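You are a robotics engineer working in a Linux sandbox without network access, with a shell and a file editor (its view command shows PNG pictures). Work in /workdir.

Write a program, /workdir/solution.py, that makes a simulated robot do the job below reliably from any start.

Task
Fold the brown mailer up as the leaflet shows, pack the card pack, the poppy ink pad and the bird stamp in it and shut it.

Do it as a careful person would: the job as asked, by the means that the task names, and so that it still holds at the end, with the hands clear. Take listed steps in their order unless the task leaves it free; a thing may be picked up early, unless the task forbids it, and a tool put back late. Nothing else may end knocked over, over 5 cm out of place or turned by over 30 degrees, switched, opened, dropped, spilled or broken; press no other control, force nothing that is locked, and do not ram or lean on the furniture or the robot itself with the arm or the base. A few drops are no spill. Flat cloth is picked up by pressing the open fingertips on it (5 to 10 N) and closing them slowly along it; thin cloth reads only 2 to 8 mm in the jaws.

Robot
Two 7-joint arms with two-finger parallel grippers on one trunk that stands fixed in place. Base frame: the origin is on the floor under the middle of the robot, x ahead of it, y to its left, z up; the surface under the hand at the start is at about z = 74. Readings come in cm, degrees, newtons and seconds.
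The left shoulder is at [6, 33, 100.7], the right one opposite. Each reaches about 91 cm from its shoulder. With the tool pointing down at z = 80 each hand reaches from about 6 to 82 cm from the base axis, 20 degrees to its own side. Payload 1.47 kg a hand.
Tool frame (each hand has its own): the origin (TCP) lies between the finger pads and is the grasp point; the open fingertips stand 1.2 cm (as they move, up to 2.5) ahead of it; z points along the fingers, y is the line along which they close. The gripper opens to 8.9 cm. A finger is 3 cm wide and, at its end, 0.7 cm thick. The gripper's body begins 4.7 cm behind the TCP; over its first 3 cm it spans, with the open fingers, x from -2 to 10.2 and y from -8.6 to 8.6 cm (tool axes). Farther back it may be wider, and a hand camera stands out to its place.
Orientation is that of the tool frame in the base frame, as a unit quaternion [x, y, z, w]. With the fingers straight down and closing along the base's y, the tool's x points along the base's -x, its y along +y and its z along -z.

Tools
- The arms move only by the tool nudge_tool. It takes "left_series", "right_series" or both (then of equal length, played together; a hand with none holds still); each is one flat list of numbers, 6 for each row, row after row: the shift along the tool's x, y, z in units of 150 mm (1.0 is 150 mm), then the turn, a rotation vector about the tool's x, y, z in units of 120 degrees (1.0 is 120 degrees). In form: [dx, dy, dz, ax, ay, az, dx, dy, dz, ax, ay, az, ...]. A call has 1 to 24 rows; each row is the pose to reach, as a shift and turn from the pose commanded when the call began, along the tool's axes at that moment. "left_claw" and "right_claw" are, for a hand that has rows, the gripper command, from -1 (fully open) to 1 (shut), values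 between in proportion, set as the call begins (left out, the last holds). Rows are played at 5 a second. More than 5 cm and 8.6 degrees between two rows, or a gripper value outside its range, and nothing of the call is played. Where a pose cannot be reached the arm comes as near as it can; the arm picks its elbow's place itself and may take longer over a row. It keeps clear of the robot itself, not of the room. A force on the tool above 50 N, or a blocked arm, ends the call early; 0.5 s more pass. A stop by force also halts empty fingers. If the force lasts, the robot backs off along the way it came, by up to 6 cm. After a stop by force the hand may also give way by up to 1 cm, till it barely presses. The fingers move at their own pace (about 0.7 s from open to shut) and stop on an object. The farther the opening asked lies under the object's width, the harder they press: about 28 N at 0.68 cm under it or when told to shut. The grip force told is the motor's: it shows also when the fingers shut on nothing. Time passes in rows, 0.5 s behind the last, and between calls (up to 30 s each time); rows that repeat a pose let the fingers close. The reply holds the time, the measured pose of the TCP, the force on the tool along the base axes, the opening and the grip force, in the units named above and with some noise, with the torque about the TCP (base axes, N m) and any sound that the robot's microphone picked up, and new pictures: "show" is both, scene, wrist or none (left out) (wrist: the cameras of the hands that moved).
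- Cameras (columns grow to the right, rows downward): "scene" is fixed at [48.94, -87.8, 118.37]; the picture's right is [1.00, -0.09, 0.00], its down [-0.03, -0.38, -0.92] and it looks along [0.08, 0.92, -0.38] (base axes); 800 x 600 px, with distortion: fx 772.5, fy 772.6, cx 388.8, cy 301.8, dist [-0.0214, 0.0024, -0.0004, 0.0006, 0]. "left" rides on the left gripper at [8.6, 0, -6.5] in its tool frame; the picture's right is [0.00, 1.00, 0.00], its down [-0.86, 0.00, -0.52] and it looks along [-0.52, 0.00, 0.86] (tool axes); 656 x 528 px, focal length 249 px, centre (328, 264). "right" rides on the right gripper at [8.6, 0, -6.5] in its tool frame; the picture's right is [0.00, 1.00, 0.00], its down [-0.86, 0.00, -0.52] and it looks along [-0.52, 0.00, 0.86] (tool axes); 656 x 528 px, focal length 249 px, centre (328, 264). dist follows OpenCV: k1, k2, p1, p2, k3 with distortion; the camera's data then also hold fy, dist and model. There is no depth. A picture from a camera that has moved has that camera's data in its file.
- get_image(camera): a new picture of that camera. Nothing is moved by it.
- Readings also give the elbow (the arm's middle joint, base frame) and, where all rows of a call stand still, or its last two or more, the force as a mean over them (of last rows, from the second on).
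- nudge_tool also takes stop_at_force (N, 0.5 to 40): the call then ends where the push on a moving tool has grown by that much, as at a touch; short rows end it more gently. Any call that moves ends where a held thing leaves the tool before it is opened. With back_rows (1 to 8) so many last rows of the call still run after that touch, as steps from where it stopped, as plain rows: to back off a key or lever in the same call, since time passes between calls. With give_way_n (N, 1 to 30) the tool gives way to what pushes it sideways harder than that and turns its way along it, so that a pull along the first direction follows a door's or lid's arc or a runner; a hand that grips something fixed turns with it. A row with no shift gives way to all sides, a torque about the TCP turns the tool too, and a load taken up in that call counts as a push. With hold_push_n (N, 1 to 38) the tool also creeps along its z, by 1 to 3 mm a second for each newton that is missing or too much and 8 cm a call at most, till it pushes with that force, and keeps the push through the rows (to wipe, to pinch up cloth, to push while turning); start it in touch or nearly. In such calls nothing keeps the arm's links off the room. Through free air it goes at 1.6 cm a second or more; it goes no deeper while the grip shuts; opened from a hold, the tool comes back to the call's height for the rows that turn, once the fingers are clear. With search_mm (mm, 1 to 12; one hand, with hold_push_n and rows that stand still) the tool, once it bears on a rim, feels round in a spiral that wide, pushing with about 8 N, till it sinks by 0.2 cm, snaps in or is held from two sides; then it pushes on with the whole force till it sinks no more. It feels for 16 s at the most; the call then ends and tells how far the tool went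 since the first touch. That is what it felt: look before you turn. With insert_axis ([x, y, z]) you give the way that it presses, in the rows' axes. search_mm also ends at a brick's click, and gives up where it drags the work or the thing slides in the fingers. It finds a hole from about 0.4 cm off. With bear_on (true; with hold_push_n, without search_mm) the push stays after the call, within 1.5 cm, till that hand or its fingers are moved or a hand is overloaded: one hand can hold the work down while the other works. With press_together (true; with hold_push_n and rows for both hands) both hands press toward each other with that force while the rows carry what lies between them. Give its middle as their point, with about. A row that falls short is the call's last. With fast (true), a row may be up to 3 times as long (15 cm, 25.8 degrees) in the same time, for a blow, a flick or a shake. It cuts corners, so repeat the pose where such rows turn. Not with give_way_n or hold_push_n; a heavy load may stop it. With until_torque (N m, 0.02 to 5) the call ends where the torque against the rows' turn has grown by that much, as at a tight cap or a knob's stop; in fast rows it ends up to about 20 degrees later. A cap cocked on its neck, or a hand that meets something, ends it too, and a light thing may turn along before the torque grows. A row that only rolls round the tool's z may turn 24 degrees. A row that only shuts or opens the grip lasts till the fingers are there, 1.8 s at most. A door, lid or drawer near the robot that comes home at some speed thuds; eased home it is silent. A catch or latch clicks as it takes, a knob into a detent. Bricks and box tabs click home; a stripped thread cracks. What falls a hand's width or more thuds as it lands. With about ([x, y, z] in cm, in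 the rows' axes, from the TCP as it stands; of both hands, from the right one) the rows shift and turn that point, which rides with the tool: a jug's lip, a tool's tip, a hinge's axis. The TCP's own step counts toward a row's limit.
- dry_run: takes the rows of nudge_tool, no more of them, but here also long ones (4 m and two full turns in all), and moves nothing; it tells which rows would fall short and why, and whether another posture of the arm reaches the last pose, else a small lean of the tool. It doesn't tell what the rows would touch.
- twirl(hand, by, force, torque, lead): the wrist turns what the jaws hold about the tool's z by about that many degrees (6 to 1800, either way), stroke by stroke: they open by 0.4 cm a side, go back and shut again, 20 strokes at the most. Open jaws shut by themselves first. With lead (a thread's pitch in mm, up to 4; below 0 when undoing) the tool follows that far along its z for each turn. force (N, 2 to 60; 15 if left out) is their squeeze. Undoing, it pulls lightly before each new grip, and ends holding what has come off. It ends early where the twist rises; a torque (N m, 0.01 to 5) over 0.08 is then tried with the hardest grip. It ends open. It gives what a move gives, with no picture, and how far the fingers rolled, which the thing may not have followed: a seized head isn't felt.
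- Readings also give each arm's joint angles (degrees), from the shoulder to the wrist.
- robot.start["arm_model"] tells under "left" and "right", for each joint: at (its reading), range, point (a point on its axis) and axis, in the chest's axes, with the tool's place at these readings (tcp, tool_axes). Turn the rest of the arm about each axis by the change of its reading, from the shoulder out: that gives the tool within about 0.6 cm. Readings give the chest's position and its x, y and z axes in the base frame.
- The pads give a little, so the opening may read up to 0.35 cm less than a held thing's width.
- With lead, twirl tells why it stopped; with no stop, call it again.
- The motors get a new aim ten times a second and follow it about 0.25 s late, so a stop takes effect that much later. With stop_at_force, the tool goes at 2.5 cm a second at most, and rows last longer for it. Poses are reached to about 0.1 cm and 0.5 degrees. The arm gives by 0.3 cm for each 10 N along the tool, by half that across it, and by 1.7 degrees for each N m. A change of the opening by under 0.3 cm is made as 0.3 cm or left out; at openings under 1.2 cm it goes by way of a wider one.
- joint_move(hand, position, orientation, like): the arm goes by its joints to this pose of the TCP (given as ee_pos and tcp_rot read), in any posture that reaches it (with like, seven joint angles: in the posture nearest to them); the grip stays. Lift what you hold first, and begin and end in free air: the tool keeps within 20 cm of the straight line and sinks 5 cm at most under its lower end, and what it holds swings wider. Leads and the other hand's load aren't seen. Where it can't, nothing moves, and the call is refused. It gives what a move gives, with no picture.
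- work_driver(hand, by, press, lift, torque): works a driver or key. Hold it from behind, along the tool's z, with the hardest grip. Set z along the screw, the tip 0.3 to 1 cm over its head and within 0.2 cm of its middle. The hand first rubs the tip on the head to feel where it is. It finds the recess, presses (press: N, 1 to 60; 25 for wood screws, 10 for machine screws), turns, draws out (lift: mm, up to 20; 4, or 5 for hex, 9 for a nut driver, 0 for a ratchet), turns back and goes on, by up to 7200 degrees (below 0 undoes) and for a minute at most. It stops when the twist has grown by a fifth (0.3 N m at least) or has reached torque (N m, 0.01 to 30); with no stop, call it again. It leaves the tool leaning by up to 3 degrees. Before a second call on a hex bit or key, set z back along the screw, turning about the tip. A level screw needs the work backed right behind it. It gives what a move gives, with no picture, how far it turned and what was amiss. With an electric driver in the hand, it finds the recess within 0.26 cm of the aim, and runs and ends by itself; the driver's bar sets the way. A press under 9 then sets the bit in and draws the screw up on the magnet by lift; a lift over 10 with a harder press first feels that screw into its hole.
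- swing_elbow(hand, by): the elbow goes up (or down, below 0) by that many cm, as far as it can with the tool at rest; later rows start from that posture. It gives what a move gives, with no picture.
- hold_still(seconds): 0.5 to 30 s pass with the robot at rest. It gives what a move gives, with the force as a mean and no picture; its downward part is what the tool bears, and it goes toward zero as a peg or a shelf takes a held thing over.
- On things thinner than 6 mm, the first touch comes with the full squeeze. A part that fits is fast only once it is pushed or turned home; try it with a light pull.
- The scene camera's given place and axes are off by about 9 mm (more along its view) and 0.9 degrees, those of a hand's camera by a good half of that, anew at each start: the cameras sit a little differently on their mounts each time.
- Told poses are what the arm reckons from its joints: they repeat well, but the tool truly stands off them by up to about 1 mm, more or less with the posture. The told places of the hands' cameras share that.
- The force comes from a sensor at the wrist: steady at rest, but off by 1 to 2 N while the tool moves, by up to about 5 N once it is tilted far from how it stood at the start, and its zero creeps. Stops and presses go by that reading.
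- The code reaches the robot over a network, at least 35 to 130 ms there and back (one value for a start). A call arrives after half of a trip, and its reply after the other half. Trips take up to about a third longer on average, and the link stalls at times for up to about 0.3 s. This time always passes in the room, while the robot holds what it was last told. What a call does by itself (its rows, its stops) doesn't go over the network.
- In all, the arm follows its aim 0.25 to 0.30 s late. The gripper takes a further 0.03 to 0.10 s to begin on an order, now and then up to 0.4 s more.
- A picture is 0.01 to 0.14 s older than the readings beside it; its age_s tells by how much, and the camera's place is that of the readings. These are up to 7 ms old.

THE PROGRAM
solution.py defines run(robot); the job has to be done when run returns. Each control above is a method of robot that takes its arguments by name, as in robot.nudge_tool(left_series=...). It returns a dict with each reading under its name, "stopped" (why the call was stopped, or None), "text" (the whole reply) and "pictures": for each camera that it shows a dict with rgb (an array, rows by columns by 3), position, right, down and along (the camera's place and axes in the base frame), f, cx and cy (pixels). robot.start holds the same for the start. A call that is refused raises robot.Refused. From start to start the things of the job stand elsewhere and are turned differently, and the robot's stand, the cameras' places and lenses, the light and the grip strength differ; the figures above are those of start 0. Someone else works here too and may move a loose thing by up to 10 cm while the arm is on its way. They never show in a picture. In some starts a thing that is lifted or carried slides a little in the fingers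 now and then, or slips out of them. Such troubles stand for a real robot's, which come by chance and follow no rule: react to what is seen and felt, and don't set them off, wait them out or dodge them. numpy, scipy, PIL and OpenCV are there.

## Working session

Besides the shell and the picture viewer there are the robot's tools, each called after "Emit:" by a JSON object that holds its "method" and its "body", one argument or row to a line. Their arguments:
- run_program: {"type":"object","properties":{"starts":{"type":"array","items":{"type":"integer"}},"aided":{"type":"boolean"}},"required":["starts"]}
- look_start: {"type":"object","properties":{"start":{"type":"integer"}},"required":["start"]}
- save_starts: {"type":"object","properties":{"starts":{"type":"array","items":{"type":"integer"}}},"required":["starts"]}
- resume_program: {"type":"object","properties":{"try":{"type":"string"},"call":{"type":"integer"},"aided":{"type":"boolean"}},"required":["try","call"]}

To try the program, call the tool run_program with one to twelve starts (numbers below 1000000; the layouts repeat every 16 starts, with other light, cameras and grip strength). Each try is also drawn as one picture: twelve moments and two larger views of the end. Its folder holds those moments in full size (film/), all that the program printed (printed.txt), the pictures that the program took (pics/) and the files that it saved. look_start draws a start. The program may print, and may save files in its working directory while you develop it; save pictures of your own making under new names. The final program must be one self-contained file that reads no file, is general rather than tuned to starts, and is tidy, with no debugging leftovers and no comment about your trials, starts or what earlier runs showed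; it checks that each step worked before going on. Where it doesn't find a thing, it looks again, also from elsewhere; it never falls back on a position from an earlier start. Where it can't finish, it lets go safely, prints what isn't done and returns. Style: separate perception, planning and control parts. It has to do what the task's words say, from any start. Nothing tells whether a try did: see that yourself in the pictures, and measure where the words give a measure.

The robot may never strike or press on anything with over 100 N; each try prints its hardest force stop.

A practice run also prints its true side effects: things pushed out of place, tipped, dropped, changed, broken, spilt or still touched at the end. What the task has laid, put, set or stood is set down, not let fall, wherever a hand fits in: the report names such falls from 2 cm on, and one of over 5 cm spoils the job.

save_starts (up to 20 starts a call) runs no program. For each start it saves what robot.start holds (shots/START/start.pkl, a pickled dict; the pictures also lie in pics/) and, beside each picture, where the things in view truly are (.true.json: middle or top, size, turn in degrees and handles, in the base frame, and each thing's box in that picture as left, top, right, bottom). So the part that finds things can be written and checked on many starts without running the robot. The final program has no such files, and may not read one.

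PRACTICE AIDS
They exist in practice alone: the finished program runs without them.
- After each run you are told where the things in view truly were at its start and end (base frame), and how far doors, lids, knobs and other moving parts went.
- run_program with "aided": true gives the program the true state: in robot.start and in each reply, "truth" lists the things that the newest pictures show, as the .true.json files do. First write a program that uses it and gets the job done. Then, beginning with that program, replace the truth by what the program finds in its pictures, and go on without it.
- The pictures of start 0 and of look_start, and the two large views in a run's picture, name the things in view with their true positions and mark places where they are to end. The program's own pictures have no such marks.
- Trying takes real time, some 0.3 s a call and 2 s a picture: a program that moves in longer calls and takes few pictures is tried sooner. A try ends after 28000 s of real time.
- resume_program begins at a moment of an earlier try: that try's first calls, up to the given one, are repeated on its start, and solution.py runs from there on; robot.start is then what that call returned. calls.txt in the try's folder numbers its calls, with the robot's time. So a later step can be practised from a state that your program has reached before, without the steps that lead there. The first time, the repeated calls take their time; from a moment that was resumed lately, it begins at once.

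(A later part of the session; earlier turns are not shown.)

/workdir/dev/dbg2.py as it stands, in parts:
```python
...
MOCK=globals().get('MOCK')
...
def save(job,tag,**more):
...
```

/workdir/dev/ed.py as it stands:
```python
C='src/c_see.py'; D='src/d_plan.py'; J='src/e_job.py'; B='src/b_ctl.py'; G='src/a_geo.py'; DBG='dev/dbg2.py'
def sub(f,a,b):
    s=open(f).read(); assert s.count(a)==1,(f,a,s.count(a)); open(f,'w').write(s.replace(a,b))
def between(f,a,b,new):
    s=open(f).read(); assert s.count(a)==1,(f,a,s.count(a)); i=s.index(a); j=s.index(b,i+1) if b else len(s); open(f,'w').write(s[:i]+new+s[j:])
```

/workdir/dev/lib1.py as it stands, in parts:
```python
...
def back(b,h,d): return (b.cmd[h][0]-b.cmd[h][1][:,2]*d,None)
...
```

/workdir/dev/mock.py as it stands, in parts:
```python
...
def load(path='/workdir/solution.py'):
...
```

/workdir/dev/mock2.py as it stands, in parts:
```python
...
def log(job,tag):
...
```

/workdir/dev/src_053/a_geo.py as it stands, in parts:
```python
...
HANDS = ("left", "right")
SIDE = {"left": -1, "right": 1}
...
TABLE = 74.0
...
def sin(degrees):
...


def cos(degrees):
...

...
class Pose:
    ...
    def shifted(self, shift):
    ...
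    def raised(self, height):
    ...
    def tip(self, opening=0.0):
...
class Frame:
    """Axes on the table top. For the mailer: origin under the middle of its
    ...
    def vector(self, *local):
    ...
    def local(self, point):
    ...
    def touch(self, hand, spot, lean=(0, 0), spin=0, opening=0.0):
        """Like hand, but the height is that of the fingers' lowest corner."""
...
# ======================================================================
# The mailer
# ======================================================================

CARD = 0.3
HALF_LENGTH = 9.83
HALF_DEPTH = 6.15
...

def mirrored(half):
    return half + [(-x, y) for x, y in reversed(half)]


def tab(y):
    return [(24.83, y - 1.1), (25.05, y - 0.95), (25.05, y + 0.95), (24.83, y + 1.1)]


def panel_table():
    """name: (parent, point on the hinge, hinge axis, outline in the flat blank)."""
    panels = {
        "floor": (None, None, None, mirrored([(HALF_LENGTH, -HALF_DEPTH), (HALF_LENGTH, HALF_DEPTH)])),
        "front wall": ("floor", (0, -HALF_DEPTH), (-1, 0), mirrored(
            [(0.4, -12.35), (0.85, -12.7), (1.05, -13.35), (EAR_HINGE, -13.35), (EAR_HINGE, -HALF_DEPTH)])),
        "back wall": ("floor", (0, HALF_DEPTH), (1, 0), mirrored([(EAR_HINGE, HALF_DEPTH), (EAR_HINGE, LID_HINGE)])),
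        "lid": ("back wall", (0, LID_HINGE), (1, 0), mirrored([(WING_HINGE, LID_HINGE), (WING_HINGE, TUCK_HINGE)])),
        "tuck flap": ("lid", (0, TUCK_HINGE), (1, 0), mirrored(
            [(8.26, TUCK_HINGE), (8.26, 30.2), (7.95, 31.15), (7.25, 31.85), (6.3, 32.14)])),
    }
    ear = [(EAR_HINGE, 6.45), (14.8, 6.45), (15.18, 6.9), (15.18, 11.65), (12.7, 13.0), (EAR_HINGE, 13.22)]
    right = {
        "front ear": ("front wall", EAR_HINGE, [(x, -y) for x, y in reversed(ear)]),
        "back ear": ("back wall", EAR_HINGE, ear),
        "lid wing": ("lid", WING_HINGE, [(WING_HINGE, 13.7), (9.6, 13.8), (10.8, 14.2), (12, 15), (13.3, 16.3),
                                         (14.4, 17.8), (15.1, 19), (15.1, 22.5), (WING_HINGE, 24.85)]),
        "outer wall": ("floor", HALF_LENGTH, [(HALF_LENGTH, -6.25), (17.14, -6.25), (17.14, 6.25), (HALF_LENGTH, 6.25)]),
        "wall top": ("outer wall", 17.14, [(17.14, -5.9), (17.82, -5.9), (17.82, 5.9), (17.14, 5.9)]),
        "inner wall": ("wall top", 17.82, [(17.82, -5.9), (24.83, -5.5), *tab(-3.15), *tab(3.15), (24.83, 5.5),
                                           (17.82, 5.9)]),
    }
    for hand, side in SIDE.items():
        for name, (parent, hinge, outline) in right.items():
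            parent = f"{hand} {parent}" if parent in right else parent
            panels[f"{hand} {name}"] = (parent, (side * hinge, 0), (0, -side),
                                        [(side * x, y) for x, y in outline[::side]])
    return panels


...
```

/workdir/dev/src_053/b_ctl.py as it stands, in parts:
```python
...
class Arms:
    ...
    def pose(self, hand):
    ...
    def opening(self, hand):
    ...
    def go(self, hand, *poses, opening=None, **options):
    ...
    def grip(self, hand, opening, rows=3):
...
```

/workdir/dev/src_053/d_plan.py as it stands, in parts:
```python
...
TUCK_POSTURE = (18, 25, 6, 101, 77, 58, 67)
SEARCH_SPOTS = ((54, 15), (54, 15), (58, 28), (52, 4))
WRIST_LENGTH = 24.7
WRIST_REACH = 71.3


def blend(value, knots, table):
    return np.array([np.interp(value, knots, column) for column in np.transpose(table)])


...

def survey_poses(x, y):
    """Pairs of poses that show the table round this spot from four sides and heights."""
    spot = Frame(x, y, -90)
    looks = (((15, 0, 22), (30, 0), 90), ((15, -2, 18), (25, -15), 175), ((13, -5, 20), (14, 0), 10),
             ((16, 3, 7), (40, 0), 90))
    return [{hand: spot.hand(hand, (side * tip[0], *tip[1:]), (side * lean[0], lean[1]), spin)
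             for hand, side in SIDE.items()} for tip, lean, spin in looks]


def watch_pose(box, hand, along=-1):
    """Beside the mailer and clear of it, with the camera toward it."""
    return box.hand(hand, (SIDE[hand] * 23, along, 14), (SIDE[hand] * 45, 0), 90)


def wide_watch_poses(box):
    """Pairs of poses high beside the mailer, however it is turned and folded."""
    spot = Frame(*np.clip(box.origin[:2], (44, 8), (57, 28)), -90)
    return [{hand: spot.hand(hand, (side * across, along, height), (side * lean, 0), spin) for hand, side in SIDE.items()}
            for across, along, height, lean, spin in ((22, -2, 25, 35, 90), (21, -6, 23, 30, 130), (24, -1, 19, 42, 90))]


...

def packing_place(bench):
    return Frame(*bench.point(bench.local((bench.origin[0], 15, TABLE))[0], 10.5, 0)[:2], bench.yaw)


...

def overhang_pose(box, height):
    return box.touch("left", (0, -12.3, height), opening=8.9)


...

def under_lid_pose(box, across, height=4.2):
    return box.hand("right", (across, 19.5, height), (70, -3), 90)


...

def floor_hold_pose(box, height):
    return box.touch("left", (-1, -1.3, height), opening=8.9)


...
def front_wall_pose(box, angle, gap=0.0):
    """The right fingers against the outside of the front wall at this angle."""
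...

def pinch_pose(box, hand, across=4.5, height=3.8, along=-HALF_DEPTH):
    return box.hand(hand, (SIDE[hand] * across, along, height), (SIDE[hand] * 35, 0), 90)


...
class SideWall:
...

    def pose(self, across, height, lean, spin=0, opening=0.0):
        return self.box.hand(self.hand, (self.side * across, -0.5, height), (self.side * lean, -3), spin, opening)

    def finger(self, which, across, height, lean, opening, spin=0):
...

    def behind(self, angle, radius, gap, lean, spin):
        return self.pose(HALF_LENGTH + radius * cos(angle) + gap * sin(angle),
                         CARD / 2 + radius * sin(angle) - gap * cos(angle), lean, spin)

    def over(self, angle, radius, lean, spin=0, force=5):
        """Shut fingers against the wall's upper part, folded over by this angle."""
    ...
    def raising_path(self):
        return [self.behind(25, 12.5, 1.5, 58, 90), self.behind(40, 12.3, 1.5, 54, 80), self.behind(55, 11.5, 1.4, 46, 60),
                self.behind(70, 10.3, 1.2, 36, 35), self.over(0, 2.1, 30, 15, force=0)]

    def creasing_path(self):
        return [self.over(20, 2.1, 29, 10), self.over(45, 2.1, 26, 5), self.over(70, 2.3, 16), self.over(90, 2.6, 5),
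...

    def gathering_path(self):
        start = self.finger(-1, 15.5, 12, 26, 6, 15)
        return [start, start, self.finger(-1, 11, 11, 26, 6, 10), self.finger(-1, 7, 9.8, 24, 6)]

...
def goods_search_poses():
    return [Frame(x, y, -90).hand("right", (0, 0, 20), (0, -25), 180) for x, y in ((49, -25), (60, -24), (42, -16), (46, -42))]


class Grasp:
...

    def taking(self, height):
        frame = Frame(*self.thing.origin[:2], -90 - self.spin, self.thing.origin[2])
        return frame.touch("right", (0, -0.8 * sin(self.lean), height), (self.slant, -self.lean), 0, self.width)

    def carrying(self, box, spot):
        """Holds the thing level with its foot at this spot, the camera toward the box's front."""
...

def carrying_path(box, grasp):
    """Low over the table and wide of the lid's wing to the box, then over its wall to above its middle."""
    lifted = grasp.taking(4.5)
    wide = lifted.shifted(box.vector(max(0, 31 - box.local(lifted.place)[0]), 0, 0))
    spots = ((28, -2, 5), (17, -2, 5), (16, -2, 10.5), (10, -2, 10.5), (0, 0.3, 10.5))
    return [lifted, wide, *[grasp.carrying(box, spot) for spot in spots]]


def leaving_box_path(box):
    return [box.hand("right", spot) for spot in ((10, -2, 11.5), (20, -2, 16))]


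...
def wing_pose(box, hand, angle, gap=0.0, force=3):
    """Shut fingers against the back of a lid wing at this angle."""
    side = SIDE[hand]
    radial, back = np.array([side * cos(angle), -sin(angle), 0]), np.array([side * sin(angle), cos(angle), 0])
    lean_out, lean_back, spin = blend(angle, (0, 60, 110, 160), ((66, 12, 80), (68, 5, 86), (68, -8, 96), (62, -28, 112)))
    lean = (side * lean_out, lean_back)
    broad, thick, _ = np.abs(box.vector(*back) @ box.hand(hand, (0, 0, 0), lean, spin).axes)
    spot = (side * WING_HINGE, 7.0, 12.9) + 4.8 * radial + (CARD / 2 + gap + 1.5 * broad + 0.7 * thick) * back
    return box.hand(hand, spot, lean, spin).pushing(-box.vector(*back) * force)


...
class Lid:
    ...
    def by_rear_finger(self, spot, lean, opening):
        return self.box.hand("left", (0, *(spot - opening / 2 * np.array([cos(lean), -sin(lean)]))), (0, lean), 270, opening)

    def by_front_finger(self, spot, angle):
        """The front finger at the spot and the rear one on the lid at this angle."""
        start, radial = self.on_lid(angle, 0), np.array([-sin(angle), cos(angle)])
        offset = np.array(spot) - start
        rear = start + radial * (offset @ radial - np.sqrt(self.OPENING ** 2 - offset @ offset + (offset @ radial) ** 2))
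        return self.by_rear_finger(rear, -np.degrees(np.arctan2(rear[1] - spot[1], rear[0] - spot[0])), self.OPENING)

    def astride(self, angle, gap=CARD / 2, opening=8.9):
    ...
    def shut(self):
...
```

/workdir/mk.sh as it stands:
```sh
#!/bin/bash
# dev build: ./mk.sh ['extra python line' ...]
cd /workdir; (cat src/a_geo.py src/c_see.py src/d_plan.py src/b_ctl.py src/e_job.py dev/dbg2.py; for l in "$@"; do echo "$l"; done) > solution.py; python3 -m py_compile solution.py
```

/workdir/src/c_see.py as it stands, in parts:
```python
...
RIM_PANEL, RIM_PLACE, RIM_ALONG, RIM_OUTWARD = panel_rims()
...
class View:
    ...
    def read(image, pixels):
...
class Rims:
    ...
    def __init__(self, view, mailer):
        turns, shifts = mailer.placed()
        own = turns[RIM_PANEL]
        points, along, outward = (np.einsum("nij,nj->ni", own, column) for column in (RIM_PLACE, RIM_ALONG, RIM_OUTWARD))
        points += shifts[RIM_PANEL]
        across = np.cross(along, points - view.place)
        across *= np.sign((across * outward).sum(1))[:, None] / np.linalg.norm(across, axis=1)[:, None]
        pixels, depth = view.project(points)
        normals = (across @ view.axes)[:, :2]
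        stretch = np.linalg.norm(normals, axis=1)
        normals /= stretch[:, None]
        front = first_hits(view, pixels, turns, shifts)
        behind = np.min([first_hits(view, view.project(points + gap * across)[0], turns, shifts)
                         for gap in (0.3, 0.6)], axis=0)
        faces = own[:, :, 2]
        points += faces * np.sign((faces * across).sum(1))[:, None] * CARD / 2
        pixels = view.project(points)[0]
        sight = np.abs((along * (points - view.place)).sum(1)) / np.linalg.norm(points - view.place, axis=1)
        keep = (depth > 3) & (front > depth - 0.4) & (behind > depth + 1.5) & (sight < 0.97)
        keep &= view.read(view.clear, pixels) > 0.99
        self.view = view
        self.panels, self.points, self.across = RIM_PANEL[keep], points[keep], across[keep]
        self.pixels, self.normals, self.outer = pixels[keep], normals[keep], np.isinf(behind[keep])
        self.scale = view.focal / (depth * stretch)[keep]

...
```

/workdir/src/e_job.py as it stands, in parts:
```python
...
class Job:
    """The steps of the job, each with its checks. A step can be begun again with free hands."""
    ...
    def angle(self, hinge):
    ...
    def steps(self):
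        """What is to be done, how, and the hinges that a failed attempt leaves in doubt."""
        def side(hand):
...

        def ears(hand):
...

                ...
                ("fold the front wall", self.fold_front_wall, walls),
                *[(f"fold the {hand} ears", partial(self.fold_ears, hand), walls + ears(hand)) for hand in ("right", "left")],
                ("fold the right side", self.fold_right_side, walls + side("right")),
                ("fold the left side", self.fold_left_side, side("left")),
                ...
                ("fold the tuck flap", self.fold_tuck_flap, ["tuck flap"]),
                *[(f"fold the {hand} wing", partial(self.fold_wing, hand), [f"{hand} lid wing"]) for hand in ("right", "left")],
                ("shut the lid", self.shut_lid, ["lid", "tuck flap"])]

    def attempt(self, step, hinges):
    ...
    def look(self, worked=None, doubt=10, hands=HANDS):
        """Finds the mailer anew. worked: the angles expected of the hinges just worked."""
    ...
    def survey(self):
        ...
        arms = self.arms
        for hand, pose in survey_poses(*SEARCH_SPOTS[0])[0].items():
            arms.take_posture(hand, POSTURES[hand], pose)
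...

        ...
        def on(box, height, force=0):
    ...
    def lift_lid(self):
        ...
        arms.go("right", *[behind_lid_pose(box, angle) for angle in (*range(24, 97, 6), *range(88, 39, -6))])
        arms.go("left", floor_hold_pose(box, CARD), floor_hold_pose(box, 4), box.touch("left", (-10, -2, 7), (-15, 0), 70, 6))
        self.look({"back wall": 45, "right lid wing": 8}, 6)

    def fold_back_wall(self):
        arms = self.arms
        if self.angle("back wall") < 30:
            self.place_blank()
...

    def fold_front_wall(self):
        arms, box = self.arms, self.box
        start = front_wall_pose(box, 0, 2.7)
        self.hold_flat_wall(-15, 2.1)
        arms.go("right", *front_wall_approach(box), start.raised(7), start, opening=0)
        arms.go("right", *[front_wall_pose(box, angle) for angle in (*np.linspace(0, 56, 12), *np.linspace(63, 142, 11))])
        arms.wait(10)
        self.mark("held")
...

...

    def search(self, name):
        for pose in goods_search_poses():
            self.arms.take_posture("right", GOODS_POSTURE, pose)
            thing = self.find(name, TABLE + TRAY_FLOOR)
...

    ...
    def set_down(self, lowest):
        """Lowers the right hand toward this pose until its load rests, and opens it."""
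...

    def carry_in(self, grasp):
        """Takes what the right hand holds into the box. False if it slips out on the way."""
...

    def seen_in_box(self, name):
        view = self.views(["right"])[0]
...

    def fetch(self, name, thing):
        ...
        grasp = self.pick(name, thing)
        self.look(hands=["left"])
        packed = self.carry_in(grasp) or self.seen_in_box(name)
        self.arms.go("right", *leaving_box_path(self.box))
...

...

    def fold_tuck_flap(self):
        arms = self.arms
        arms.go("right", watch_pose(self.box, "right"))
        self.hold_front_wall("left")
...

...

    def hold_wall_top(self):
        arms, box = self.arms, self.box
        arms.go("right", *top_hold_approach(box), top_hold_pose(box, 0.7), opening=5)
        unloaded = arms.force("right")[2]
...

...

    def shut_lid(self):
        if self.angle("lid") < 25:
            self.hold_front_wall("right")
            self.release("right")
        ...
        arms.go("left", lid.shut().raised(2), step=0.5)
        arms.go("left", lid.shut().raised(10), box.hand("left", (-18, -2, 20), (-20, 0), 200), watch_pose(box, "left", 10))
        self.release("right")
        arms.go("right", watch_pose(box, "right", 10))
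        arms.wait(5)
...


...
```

View /workdir/start0/pics/000_scene.png

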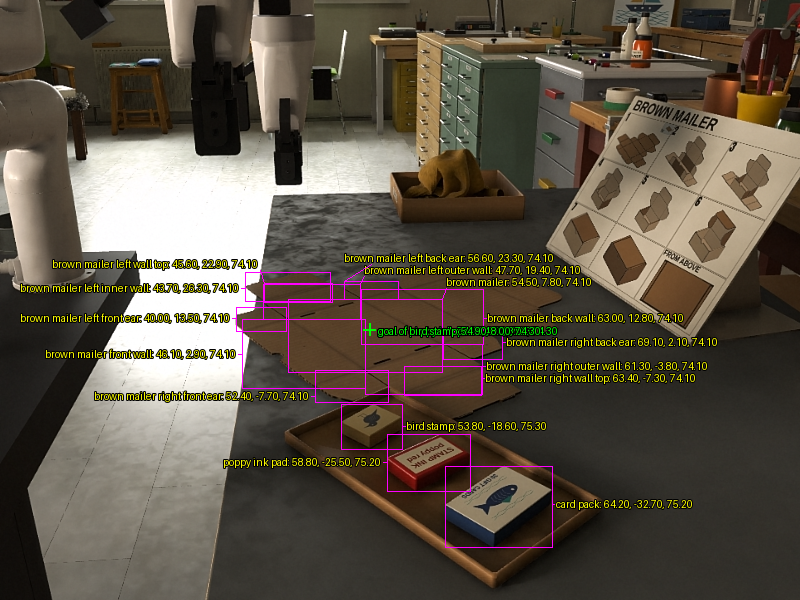

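```bash
cd /workdir && python3 - <<'EOF'
exec(open('dev/ed.py').read())
# ---- geometry
s=open(G).read()
open(G,'w').write('''"""Folds the brown mailer, packs the three goods in it and shuts it.

The parts are geometry (with a model of the mailer's panels), perception (fits that
model and the goods to the hand cameras' pictures), planning (hand poses in the
mailer's axes), control (moves the arms) and the job's steps with their checks.
Lengths are in cm, angles in degrees and forces in newtons.
"""

'''+s)
sub(G,'''        "outer wall": ("floor", HALF_LENGTH, [(HALF_LENGTH, -6.25), (17.14, -6.25), (17.14, 6.25), (HALF_LENGTH, 6.25)]),
''','''        "outer wall": ("floor", HALF_LENGTH, [(HALF_LENGTH, -6.25), (17.14, -6.25), (17.14, 6.25),
                                              (HALF_LENGTH, 6.25)]),
''')
sub(G,'''# The mailer
''','''# The mailer and the goods
''')
sub(G,'''def mirrored(half):
''','''def mirrored(half):
    """A whole outline from its right half."""
''')
sub(G,'''def tab(y):
''','''def tab(y):
    """The outline of a locking tab on the inner wall's edge."""
''')
# ---- perception
sub(C,'''        points, along, outward = (np.einsum("nij,nj->ni", own, column) for column in (RIM_PLACE, RIM_ALONG, RIM_OUTWARD))
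''','''        points, along, outward = np.einsum("nij,knj->kni", own, (RIM_PLACE, RIM_ALONG, RIM_OUTWARD))
''')
# ---- planning
sub(D,'''    return [{hand: spot.hand(hand, (side * across, along, height), (side * lean, 0), spin) for hand, side in SIDE.items()}
            for across, along, height, lean, spin in ((22, -2, 25, 35, 90), (21, -6, 23, 30, 130), (24, -1, 19, 42, 90))]
''','''    return facing_poses(spot, (((22, -2, 25), (35, 0), 90), ((21, -6, 23), (30, 0), 130), ((24, -1, 19), (42, 0), 90)))
''')
between(D,'def survey_poses(x, y):','def watch_pose','''def facing_poses(spot, stances):
    """For each (tip, lean, spin) of the right hand, its pose and the left hand's mirror image of it."""
    return [{hand: spot.hand(hand, (side * tip[0], *tip[1:]), (side * lean[0], lean[1]), spin)
             for hand, side in SIDE.items()} for tip, lean, spin in stances]


def survey_poses(x, y):
    """Pairs of poses that show the table round this spot from four sides and heights."""
    return facing_poses(Frame(x, y, -90), (((15, 0, 22), (30, 0), 90), ((15, -2, 18), (25, -15), 175),
                                           ((13, -5, 20), (14, 0), 10), ((16, 3, 7), (40, 0), 90)))


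''')
sub(D,'''def blend(value, knots, table):
''','''def blend(value, knots, table):
    """The table's row for this value, between the rows given for the knots."""
''')
sub(D,'''def packing_place(bench):
''','''def packing_place(bench):
    """Wholly on the table, where both arms reach round the box."""
''')
sub(D,'''def overhang_pose(box, height):
''','''def overhang_pose(box, height):
    """The left fingers on or over the front wall where it stands out over the table's edge."""
''')
sub(D,'''def under_lid_pose(box, across, height=4.2):
''','''def under_lid_pose(box, across, height=4.2):
    """The right fingers, nearly level, beside or under the risen lid."""
''')
sub(D,'''def floor_hold_pose(box, height):
''','''def floor_hold_pose(box, height):
    """The left fingers on or over the mailer's floor."""
''')
sub(D,'''def pinch_pose(box, hand, across=4.5, height=3.8, along=-HALF_DEPTH):
''','''def pinch_pose(box, hand, across=4.5, height=3.8, along=-HALF_DEPTH):
    """The fingers astride the standing front wall."""
''')
sub(D,'''    def pose(self, across, height, lean, spin=0, opening=0.0):
''','''    def pose(self, across, height, lean, spin=0, opening=0.0):
        """The fingertips this far out from the mailer's middle, with the wrist leaning outward."""
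''')
sub(D,'''    def behind(self, angle, radius, gap, lean, spin):
''','''    def behind(self, angle, radius, gap, lean, spin):
        """Shut fingers against the outside of the side, raised to this angle."""
''')
sub(D,'''        return [self.behind(25, 12.5, 1.5, 58, 90), self.behind(40, 12.3, 1.5, 54, 80), self.behind(55, 11.5, 1.4, 46, 60),
                self.behind(70, 10.3, 1.2, 36, 35), self.over(0, 2.1, 30, 15, force=0)]
''','''        return [self.behind(25, 12.5, 1.5, 58, 90), self.behind(40, 12.3, 1.5, 54, 80),
                self.behind(55, 11.5, 1.4, 46, 60), self.behind(70, 10.3, 1.2, 36, 35),
                self.over(0, 2.1, 30, 15, force=0)]
''')
sub(D,'''    def gathering_path(self):
''','''    def gathering_path(self):
        """The inner of the open fingers pushes the creased upper part down into the box."""
''')
sub(D,'''    return [Frame(x, y, -90).hand("right", (0, 0, 20), (0, -25), 180) for x, y in ((49, -25), (60, -24), (42, -16), (46, -42))]
''','''    return [Frame(x, y, -90).hand("right", (0, 0, 20), (0, -25), 180) for x, y in GOODS_SEARCH_SPOTS]
''')
sub(D,'''SEARCH_SPOTS = ((54, 15), (54, 15), (58, 28), (52, 4))
''','''MAILER_SEARCH_SPOTS = ((54, 15), (54, 15), (58, 28), (52, 4))
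GOODS_SEARCH_SPOTS = ((49, -25), (60, -24), (42, -16), (46, -42))
''')
s=open(J).read(); open(J,'w').write(s.replace(' SEARCH_SPOTS',' MAILER_SEARCH_SPOTS').replace('*SEARCH_SPOTS','*MAILER_SEARCH_SPOTS'))
sub(D,'''    def taking(self, height):
''','''    def taking(self, height):
        """The fingers astride the thing, this high above what it lies on."""
''')
sub(D,'''    lean_out, lean_back, spin = blend(angle, (0, 60, 110, 160), ((66, 12, 80), (68, 5, 86), (68, -8, 96), (62, -28, 112)))
''','''    lean_out, lean_back, spin = blend(angle, (0, 60, 110, 160),
                                      ((66, 12, 80), (68, 5, 86), (68, -8, 96), (62, -28, 112)))
''')
sub(D,'''        return self.box.hand("left", (0, *(spot - opening / 2 * np.array([cos(lean), -sin(lean)]))), (0, lean), 270, opening)
''','''        middle = spot - opening / 2 * np.array([cos(lean), -sin(lean)])
        return self.box.hand("left", (0, *middle), (0, lean), 270, opening)
''')
sub(D,'''        rear = start + radial * (offset @ radial - np.sqrt(self.OPENING ** 2 - offset @ offset + (offset @ radial) ** 2))
        return self.by_rear_finger(rear, -np.degrees(np.arctan2(rear[1] - spot[1], rear[0] - spot[0])), self.OPENING)
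''','''        along = offset @ radial
        rear = start + radial * (along - np.sqrt(self.OPENING ** 2 - offset @ offset + along ** 2))
        return self.by_rear_finger(rear, -np.degrees(np.arctan2(rear[1] - spot[1], rear[0] - spot[0])), self.OPENING)
''')
# ---- job
sub(J,'''                *[(f"fold the {hand} ears", partial(self.fold_ears, hand), walls + ears(hand)) for hand in ("right", "left")],
''','''                *[(f"fold the {hand} ears", partial(self.fold_ears, hand), walls + ears(hand)) for hand in HANDS[::-1]],
''')
sub(J,'''                *[(f"fold the {hand} wing", partial(self.fold_wing, hand), [f"{hand} lid wing"]) for hand in ("right", "left")],
''','''                *[(f"fold the {hand} wing", partial(self.fold_wing, hand), [f"{hand} lid wing"])
                  for hand in HANDS[::-1]],
''')
sub(J,'''        arms.go("left", floor_hold_pose(box, CARD), floor_hold_pose(box, 4), box.touch("left", (-10, -2, 7), (-15, 0), 70, 6))
''','''        arms.go("left", floor_hold_pose(box, CARD), floor_hold_pose(box, 4),
                box.touch("left", (-10, -2, 7), (-15, 0), 70, 6))
''')
sub(J,'''        arms.go("right", *[front_wall_pose(box, angle) for angle in (*np.linspace(0, 56, 12), *np.linspace(63, 142, 11))])
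''','''        angles = (*np.linspace(0, 56, 12), *np.linspace(63, 142, 11))
        arms.go("right", *[front_wall_pose(box, angle) for angle in angles])
''')
sub(J,'''        arms.go("left", lid.shut().raised(10), box.hand("left", (-18, -2, 20), (-20, 0), 200), watch_pose(box, "left", 10))
''','''        arms.go("left", lid.shut().raised(10), box.hand("left", (-18, -2, 20), (-20, 0), 200),
                watch_pose(box, "left", 10))
''')
sub(J,'''    def fold_back_wall(self):
''','''    def fold_back_wall(self):
        """Folds the wall well past upright and holds it there, as the card springs back."""
''')
sub(J,'''    def fold_front_wall(self):
''','''    def fold_front_wall(self):
        """Takes the wall up from where it stands out over the table's edge, and overfolds it."""
''')
sub(J,'''    def fold_tuck_flap(self):
''','''    def fold_tuck_flap(self):
        """Pinches the flap from the side and rolls the wrist round its crease."""
''')
sub(J,'''    def hold_wall_top(self):
''','''    def hold_wall_top(self):
        """The right hand bears on the right wall's top. Returns its upward force before the touch."""
''')
sub(J,'''    def shut_lid(self):
''','''    def shut_lid(self):
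        """Tucks the lid in and holds it down until its crease has set."""
''')
sub(J,'''    def search(self, name):
''','''    def search(self, name):
        """Looks for one of the goods from one place after another."""
''')
between(J,'    def carry_in(self, grasp):','    def seen_in_box','''    def carry(self, grasp, *poses):
        """Moves the right hand with its load. False if that slips out on the way."""
        self.arms.go("right", *poses)
        self.mark("carried")
        if self.arms.opening("right") < grasp.width - 0.25:
            self.holding["right"] = None
        return self.holding["right"] is not None

    def carry_in(self, grasp):
        """Takes what the right hand holds into the box. True if it was held until it rested there."""
        if not self.carry(grasp, *carrying_path(self.look(hands=["left"]), grasp)):
            return False
        box = self.look(hands=["left"])
        above = stacking_pose(box, grasp, CARRYING_HEIGHT)
        held = self.carry(grasp, above, stacking_pose(box, grasp, self.stack_height + 1.2))
        if held:
            self.set_down(stacking_pose(box, grasp, CARD - 0.7))
        self.arms.go("right", above)
        return held

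''')
sub(J,'''        self.look(hands=["left"])
        packed =''','''        packed =''')
between(D,'def carrying_path(box, grasp):','def leaving_box_path','''def stacking_pose(box, grasp, height):
    """Holds the thing with its foot this high over the middle of the box."""
    return grasp.carrying(box, (0, 0.3, height))


def carrying_path(box, grasp):
    """Low over the table and wide of the lid's wing to the box, then over its wall to above its middle."""
    lifted = grasp.taking(4.5)
    wide = lifted.shifted(box.vector(max(0, 31 - box.local(lifted.place)[0]), 0, 0))
    way = ((28, -2, 5), (17, -2, 5), (16, -2, CARRYING_HEIGHT), (10, -2, CARRYING_HEIGHT))
    return [lifted, wide, *[grasp.carrying(box, spot) for spot in way], stacking_pose(box, grasp, CARRYING_HEIGHT)]


''')
sub(D,'WRIST_REACH = 71.3\n','WRIST_REACH = 71.3\nCARRYING_HEIGHT = 10.5\n')
open(DBG,'a').write('''SLIPS={}
_carry_in=Job.carry_in
def _dbg_carry_in(s,grasp):
    name=s.holding['right']; held=_carry_in(s,grasp)
    if held and not MOCK:
        seen=s.seen_in_box(name); save(s,'inbox',name=name,level=TABLE+s.stack_height); log(s,f'inbox{N[1]} '+('ok' if seen else 'UNSEEN'))
    return held
Job.carry_in=_dbg_carry_in
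_carry=Job.carry
def _dbg_carry(s,grasp,*poses):
    name=s.holding['right']
    if len(poses)>3 and name in SLIPS:
        k=SLIPS.pop(name); s.arms.go('right',*poses[:k]); s.arms.grip('right',grasp.width+1); s.arms.grip('right',grasp.width-.4); log(s,'LET SLIP'); poses=poses[k:]
    return _carry(s,grasp,*poses)
Job.carry=_dbg_carry
''')
EOF
awk 'length>120{print FILENAME":"FNR": "length": "$0}' src/*.py; ./mk.sh 'USE_TRUTH=False'; python3 dev/mock2.py 0 39.25 q 2>&1 | tail -5; python3 dev/t13.py 'runs/053_start[34]*' | cut -c1-120
```

```text
0 t 466 {'8': (3.1, 'right outer wall', 'fing2', '[17 -2 7]'), '9': (3.2, 'right wall top', 'fing', '[13 -2 13]'), '10': (3.2, 'right wall top', 'fing', '[13 -2 13]')}
053_start30  cast -0.11 -0.01 res  0.01  0.01 e[-0.05 -0.05 -0.16] a[1.   1.   1.   0.99] edge (np.float64(39.1), np.flo
053_start31  cast -0.37 -0.09 res -0.00  0.01 e[ 0.08  0.11 -0.2 ] a[1.   0.99 0.99 0.98] edge (np.float64(39.3), np.flo
053_start42  cast -0.20 -0.15 res  0.00  0.01 e[ 0.14  0.05 -0.36] a[1.   0.99 0.99 0.98] edge (np.float64(39.3), np.flo
```

Emit:
{"method": "run_program", "body": {
  "starts": [31,96,97,98,99,100,101,102,103,104,107,109],
  "aided": true
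}}

```text
start 31: the program ran to its end; ended at 576 s after 343 calls; force stops 0; side effects: none; picture: runs/054_start31/film.png
truly, at the start (base frame, cm): brown mailer middle [53.7, 23.5, 74.1], turned -89.0 degrees; card pack middle [70.5, -16.4, 75.2], turned -80.0 degrees; brown mailer inside top [54.1, 23.5, 74.3], turned -89.0 degrees; poppy ink pad middle [61.6, -17.6, 75.2], turned -87.0 degrees; bird stamp middle [53.2, -18.7, 75.3], turned -77.0 degrees; order tray middle [62.1, -17.5, 74.6], turned -83.0 degrees; brown mailer front wall middle [44.0, 23.3, 74.1], turned to 0.0 degrees (shut 90.0, open 0.0); brown mailer right front ear middle [44.2, 11.1, 74.1], turned to -0.0 degrees (shut 90.0, open 0.0); brown mailer right outer wall middle [53.9, 10.0, 74.1], turned to 0.0 degrees (shut 90.0, open 0.0); brown mailer right wall top middle [54.0, 6.0, 74.1], turned to 0.0 degrees (shut 90.0, open 0.0); brown mailer left front ear middle [43.9, 35.6, 74.1], turned to -0.0 degrees (shut 90.0, open 0.0); brown mailer right inner wall middle [54.0, 2.1, 74.1], turned to 0.0 degrees (shut 90.0, open 0.0); brown mailer left outer wall middle [53.5, 37.0, 74.1], turned to 0.0 degrees (shut 90.0, open 0.0); brown mailer back wall middle [63.5, 23.6, 74.1], turned to -0.0 degrees (shut 90.0, open 0.0); brown mailer right back ear middle [63.6, 11.3, 74.1], turned to 0.0 degrees (shut 90.0, open 0.0); brown mailer left wall top middle [53.5, 40.9, 74.1], turned to 0.0 degrees (shut 90.0, open 0.0)
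truly, at the end (base frame, cm): order tray middle [62.1, -17.5, 74.6], turned -83.0 degrees; brown mailer right wall top middle [49.8, 5.4, 81.5], turned to 85.6 degrees (shut 90.0, open 0.0); brown mailer left wall top middle [49.5, 24.5, 81.4], turned to 91.2 degrees (shut 90.0, open 0.0); brown mailer left outer wall middle [49.5, 24.8, 77.8], turned to 89.6 degrees (shut 90.0, open 0.0); brown mailer right outer wall middle [49.8, 5.1, 77.8], turned to 89.6 degrees (shut 90.0, open 0.0); brown mailer right inner wall middle [49.8, 5.8, 77.9], turned to 93.9 degrees (shut 90.0, open 0.0); brown mailer left inner wall middle [49.5, 24.1, 77.8], turned to 88.3 degrees (shut 90.0, open 0.0); brown mailer right lid wing middle [49.9, 6.3, 78.5], turned to 91.8 degrees (shut 90.0, open 0.0); brown mailer left lid wing middle [49.6, 23.4, 78.5], turned to 94.4 degrees (shut 90.0, open 0.0); brown mailer left front ear middle [46.0, 24.4, 77.7], turned to 89.5 degrees (shut 90.0, open 0.0); brown mailer back wall middle [55.7, 15.1, 77.8], turned to 91.0 degrees (shut 90.0, open 0.0); brown mailer lid middle [49.7, 15.0, 81.2], turned to 91.1 degrees (shut 90.0, open 0.0); brown mailer tuck flap middle [43.8, 14.8, 77.7], turned to 88.5 degrees (shut 90.0, open 0.0); brown mailer front wall middle [43.4, 14.8, 77.8], turned to 89.2 degrees (shut 90.0, open 0.0)
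truly, parts that move: brown mailer front wall turns from 90 (shut) to 0 (open) degrees: 0 at the start, -5.4 to 137.8 on the way, 89.2 at the end; brown mailer right front ear turns from 90 (shut) to 0 (open) degrees: -0 at the start, -4.3 to 148.9 on the way, 89.5 at the end; brown mailer right outer wall turns from 90 (shut) to 0 (open) degrees: 0 at the start, 0 to 90.3 on the way, 89.6 at the end; brown mailer right wall top turns from 90 (shut) to 0 (open) degrees: 0 at the start, 0 to 99.5 on the way, 85.6 at the end; brown mailer left front ear turns from 90 (shut) to 0 (open) degrees: -0 at the start, -4.3 to 145.8 on the way, 89.5 at the end; brown mailer right inner wall turns from 90 (shut) to 0 (open) degrees: 0 at the start, 0 to 106 on the way, 93.9 at the end; brown mailer left outer wall turns from 90 (shut) to 0 (open) degrees: 0 at the start, -0.1 to 90.3 on the way, 89.6 at the end; brown mailer back wall turns from 90 (shut) to 0 (open) degrees: -0 at the start, -1.4 to 91.1 on the way, 91 at the end

start 96: the program ran to its end; ended at 610 s after 357 calls; force stops 0; side effects: none; picture: runs/054_start96/film.png
truly, at the start (base frame, cm): brown mailer middle [54.5, 7.8, 74.1], turned -60.0 degrees; card pack middle [64.2, -32.7, 75.2], turned -140.0 degrees; brown mailer inside top [54.9, 8.0, 74.3], turned -60.0 degrees; poppy ink pad middle [58.8, -25.5, 75.2], turned -147.0 degrees; bird stamp middle [53.8, -18.6, 75.3], turned -137.0 degrees; brown mailer left front ear middle [40.0, 13.5, 74.1], turned to -0.0 degrees (shut 90.0, open 0.0); brown mailer left outer wall middle [47.7, 19.4, 74.1], turned to 0.0 degrees (shut 90.0, open 0.0); brown mailer left wall top middle [45.6, 22.9, 74.1], turned to 0.0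 degrees (shut 90.0, open 0.0); brown mailer front wall middle [46.1, 2.9, 74.1], turned to 0.0 degrees (shut 90.0, open 0.0); brown mailer left inner wall middle [43.7, 26.3, 74.1], turned to 0.0 degrees (shut 90.0, open 0.0); brown mailer left back ear middle [56.6, 23.3, 74.1], turned to 0.0 degrees (shut 90.0, open 0.0); brown mailer back wall middle [63.0, 12.8, 74.1], turned to -0.0 degrees (shut 90.0, open 0.0); order tray middle [59.1, -25.9, 74.6], turned -143.0 degrees; brown mailer right front ear middle [52.4, -7.7, 74.1], turned to -0.0 degrees (shut 90.0, open 0.0); brown mailer right outer wall middle [61.3, -3.8, 74.1], turned to 0.0 degrees (shut 90.0, open 0.0); brown mailer left lid wing middle [65.5, 27.5, 74.1], turned to 0.0 degrees (shut 90.0, open 0.0)
truly, at the end (base frame, cm): brown mailer left wall top middle [49.2, 24.5, 81.4], turned to 91.6 degrees (shut 90.0, open 0.0); brown mailer right wall top middle [49.7, 5.5, 81.5], turned to 87.2 degrees (shut 90.0, open 0.0); brown mailer left outer wall middle [49.2, 24.8, 77.8], turned to 89.6 degrees (shut 90.0, open 0.0); brown mailer right outer wall middle [49.7, 5.1, 77.8], turned to 89.6 degrees (shut 90.0, open 0.0); brown mailer left inner wall middle [49.2, 24.1, 77.8], turned to 87.8 degrees (shut 90.0, open 0.0); brown mailer right lid wing middle [49.8, 6.2, 78.5], turned to 89.2 degrees (shut 90.0, open 0.0); brown mailer right inner wall middle [49.7, 5.8, 77.9], turned to 92.3 degrees (shut 90.0, open 0.0); brown mailer left lid wing middle [49.3, 23.3, 78.5], turned to 97.4 degrees (shut 90.0, open 0.0); order tray middle [59.0, -25.9, 74.6], turned -143.0 degrees; brown mailer back wall middle [55.5, 15.1, 77.8], turned to 91.0 degrees (shut 90.0, open 0.0); brown mailer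 lid middle [49.5, 15.0, 81.2], turned to 91.1 degrees (shut 90.0, open 0.0); brown mailer tuck flap middle [43.6, 14.8, 77.7], turned to 88.5 degrees (shut 90.0, open 0.0); brown mailer front wall middle [43.3, 14.8, 77.8], turned to 89.2 degrees (shut 90.0, open 0.0); yellow t-shirt middle [77.9, 71.2, 77.8], its own corners (two of the hem, then the upper outer ends) [[72.2, 71.6, 74.5], [76.0, 71.0, 74.5], [80.4, 61.6, 74.5], [73.2, 79.1, 74.5]], the middle of its top edge [87.4, 70.5, 74.5], 20% lying open; plywood shirt bin middle [78.0, 70.5, 76.5], turned -90.0 degrees
truly, parts that move: brown mailer left front ear turns from 90 (shut) to 0 (open) degrees: -0 at the start, -6.2 to 145.9 on the way, 89.6 at the end; brown mailer left outer wall turns from 90 (shut) to 0 (open) degrees: 0 at the start, -0.1 to 90.3 on the way, 89.6 at the end; brown mailer left wall top turns from 90 (shut) to 0 (open) degrees: 0 at the start, 0 to 99.7 on the way, 91.6 at the end; brown mailer front wall turns from 90 (shut) to 0 (open) degrees: 0 at the start, -4.8 to 139 on the way, 89.2 at the end; brown mailer left inner wall turns from 90 (shut) to 0 (open) degrees: 0 at the start, 0 to 105.1 on the way, 87.8 at the end; brown mailer left back ear turns from 90 (shut) to 0 (open) degrees: 0 at the start, -1.7 to 136.6 on the way, 89.6 at the end; brown mailer back wall turns from 90 (shut) to 0 (open) degrees: -0 at the start, -1.3 to 91.1 on the way, 91 at the end; brown mailer right front ear turns from 90 (shut) to 0 (open) degrees: -0 at the start, -6.2 to 148.9 on the way, 89.5 at the end

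start 97: the program ran to its end; ended at 582 s after 344 calls; force stops 0; side effects: none; picture: runs/054_start97/film.png
truly, at the start (base frame, cm): brown mailer middle [57.9, 19.8, 74.1], turned -87.0 degrees; card pack middle [71.3, -19.5, 75.2], turned -63.0 degrees; brown mailer inside top [58.3, 19.8, 74.3], turned -87.0 degrees; poppy ink pad middle [63.0, -23.2, 75.2], turned -70.0 degrees; bird stamp middle [55.3, -26.7, 75.3], turned -60.0 degrees; brown mailer front wall middle [48.1, 19.2, 74.1], turned to 0.0 degrees (shut 90.0, open 0.0); brown mailer right front ear middle [48.9, 7.0, 74.1], turned to -0.0 degrees (shut 90.0, open 0.0); brown mailer left front ear middle [47.5, 31.5, 74.1], turned to -0.0 degrees (shut 90.0, open 0.0); brown mailer right outer wall middle [58.7, 6.3, 74.1], turned to 0.0 degrees (shut 90.0, open 0.0); brown mailer right wall top middle [58.9, 2.3, 74.1], turned to 0.0 degrees (shut 90.0, open 0.0); brown mailer left outer wall middle [57.1, 33.3, 74.1], turned to 0.0 degrees (shut 90.0, open 0.0); order tray middle [63.5, -23.0, 74.6], turned -66.0 degrees; brown mailer right inner wall middle [59.1, -1.6, 74.1], turned to 0.0 degrees (shut 90.0, open 0.0); brown mailer back wall middle [67.7, 20.3, 74.1], turned to -0.0 degrees (shut 90.0, open 0.0); brown mailer left wall top middle [56.9, 37.2, 74.1], turned to 0.0 degrees (shut 90.0, open 0.0); brown mailer right back ear middle [68.2, 8.1, 74.1], turned to 0.0 degrees (shut 90.0, open 0.0)
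truly, at the end (base frame, cm): brown mailer right wall top middle [54.9, 5.2, 81.5], turned to 86.8 degrees (shut 90.0, open 0.0); brown mailer left wall top middle [54.6, 24.3, 81.5], turned to 90.3 degrees (shut 90.0, open 0.0); order tray middle [63.5, -23.0, 74.6], turned -66.0 degrees; brown mailer right outer wall middle [55.0, 4.9, 77.8], turned to 89.6 degrees (shut 90.0, open 0.0); brown mailer left outer wall middle [54.6, 24.6, 77.8], turned to 89.6 degrees (shut 90.0, open 0.0); brown mailer right inner wall middle [54.9, 5.6, 77.9], turned to 92.6 degrees (shut 90.0, open 0.0); brown mailer right lid wing middle [55.0, 6.3, 78.5], turned to 95.1 degrees (shut 90.0, open 0.0); brown mailer left inner wall middle [54.6, 23.9, 77.9], turned to 89.1 degrees (shut 90.0, open 0.0); brown mailer left lid wing middle [54.7, 23.3, 78.5], turned to 92.7 degrees (shut 90.0, open 0.0); brown mailer back wall middle [60.9, 14.9, 77.8], turned to 91.0 degrees (shut 90.0, open 0.0); brown mailer lid middle [54.8, 14.7, 81.2], turned to 91.1 degrees (shut 90.0, open 0.0); brown mailer tuck flap middle [48.9, 14.6, 77.7], turned to 88.5 degrees (shut 90.0, open 0.0); brown mailer front wall middle [48.6, 14.6, 77.8], turned to 89.2 degrees (shut 90.0, open 0.0); yellow t-shirt middle [82.9, 76.2, 77.8], its own corners (two of the hem, then the upper outer ends) [[77.2, 76.6, 74.5], [81.0, 76.0, 74.5], [85.4, 66.6, 74.5], [78.2, 84.1, 74.5]], the middle of its top edge [92.4, 75.5, 74.5], 20% lying open; plywood shirt bin middle [83.0, 75.5, 76.5], turned -90.0 degrees
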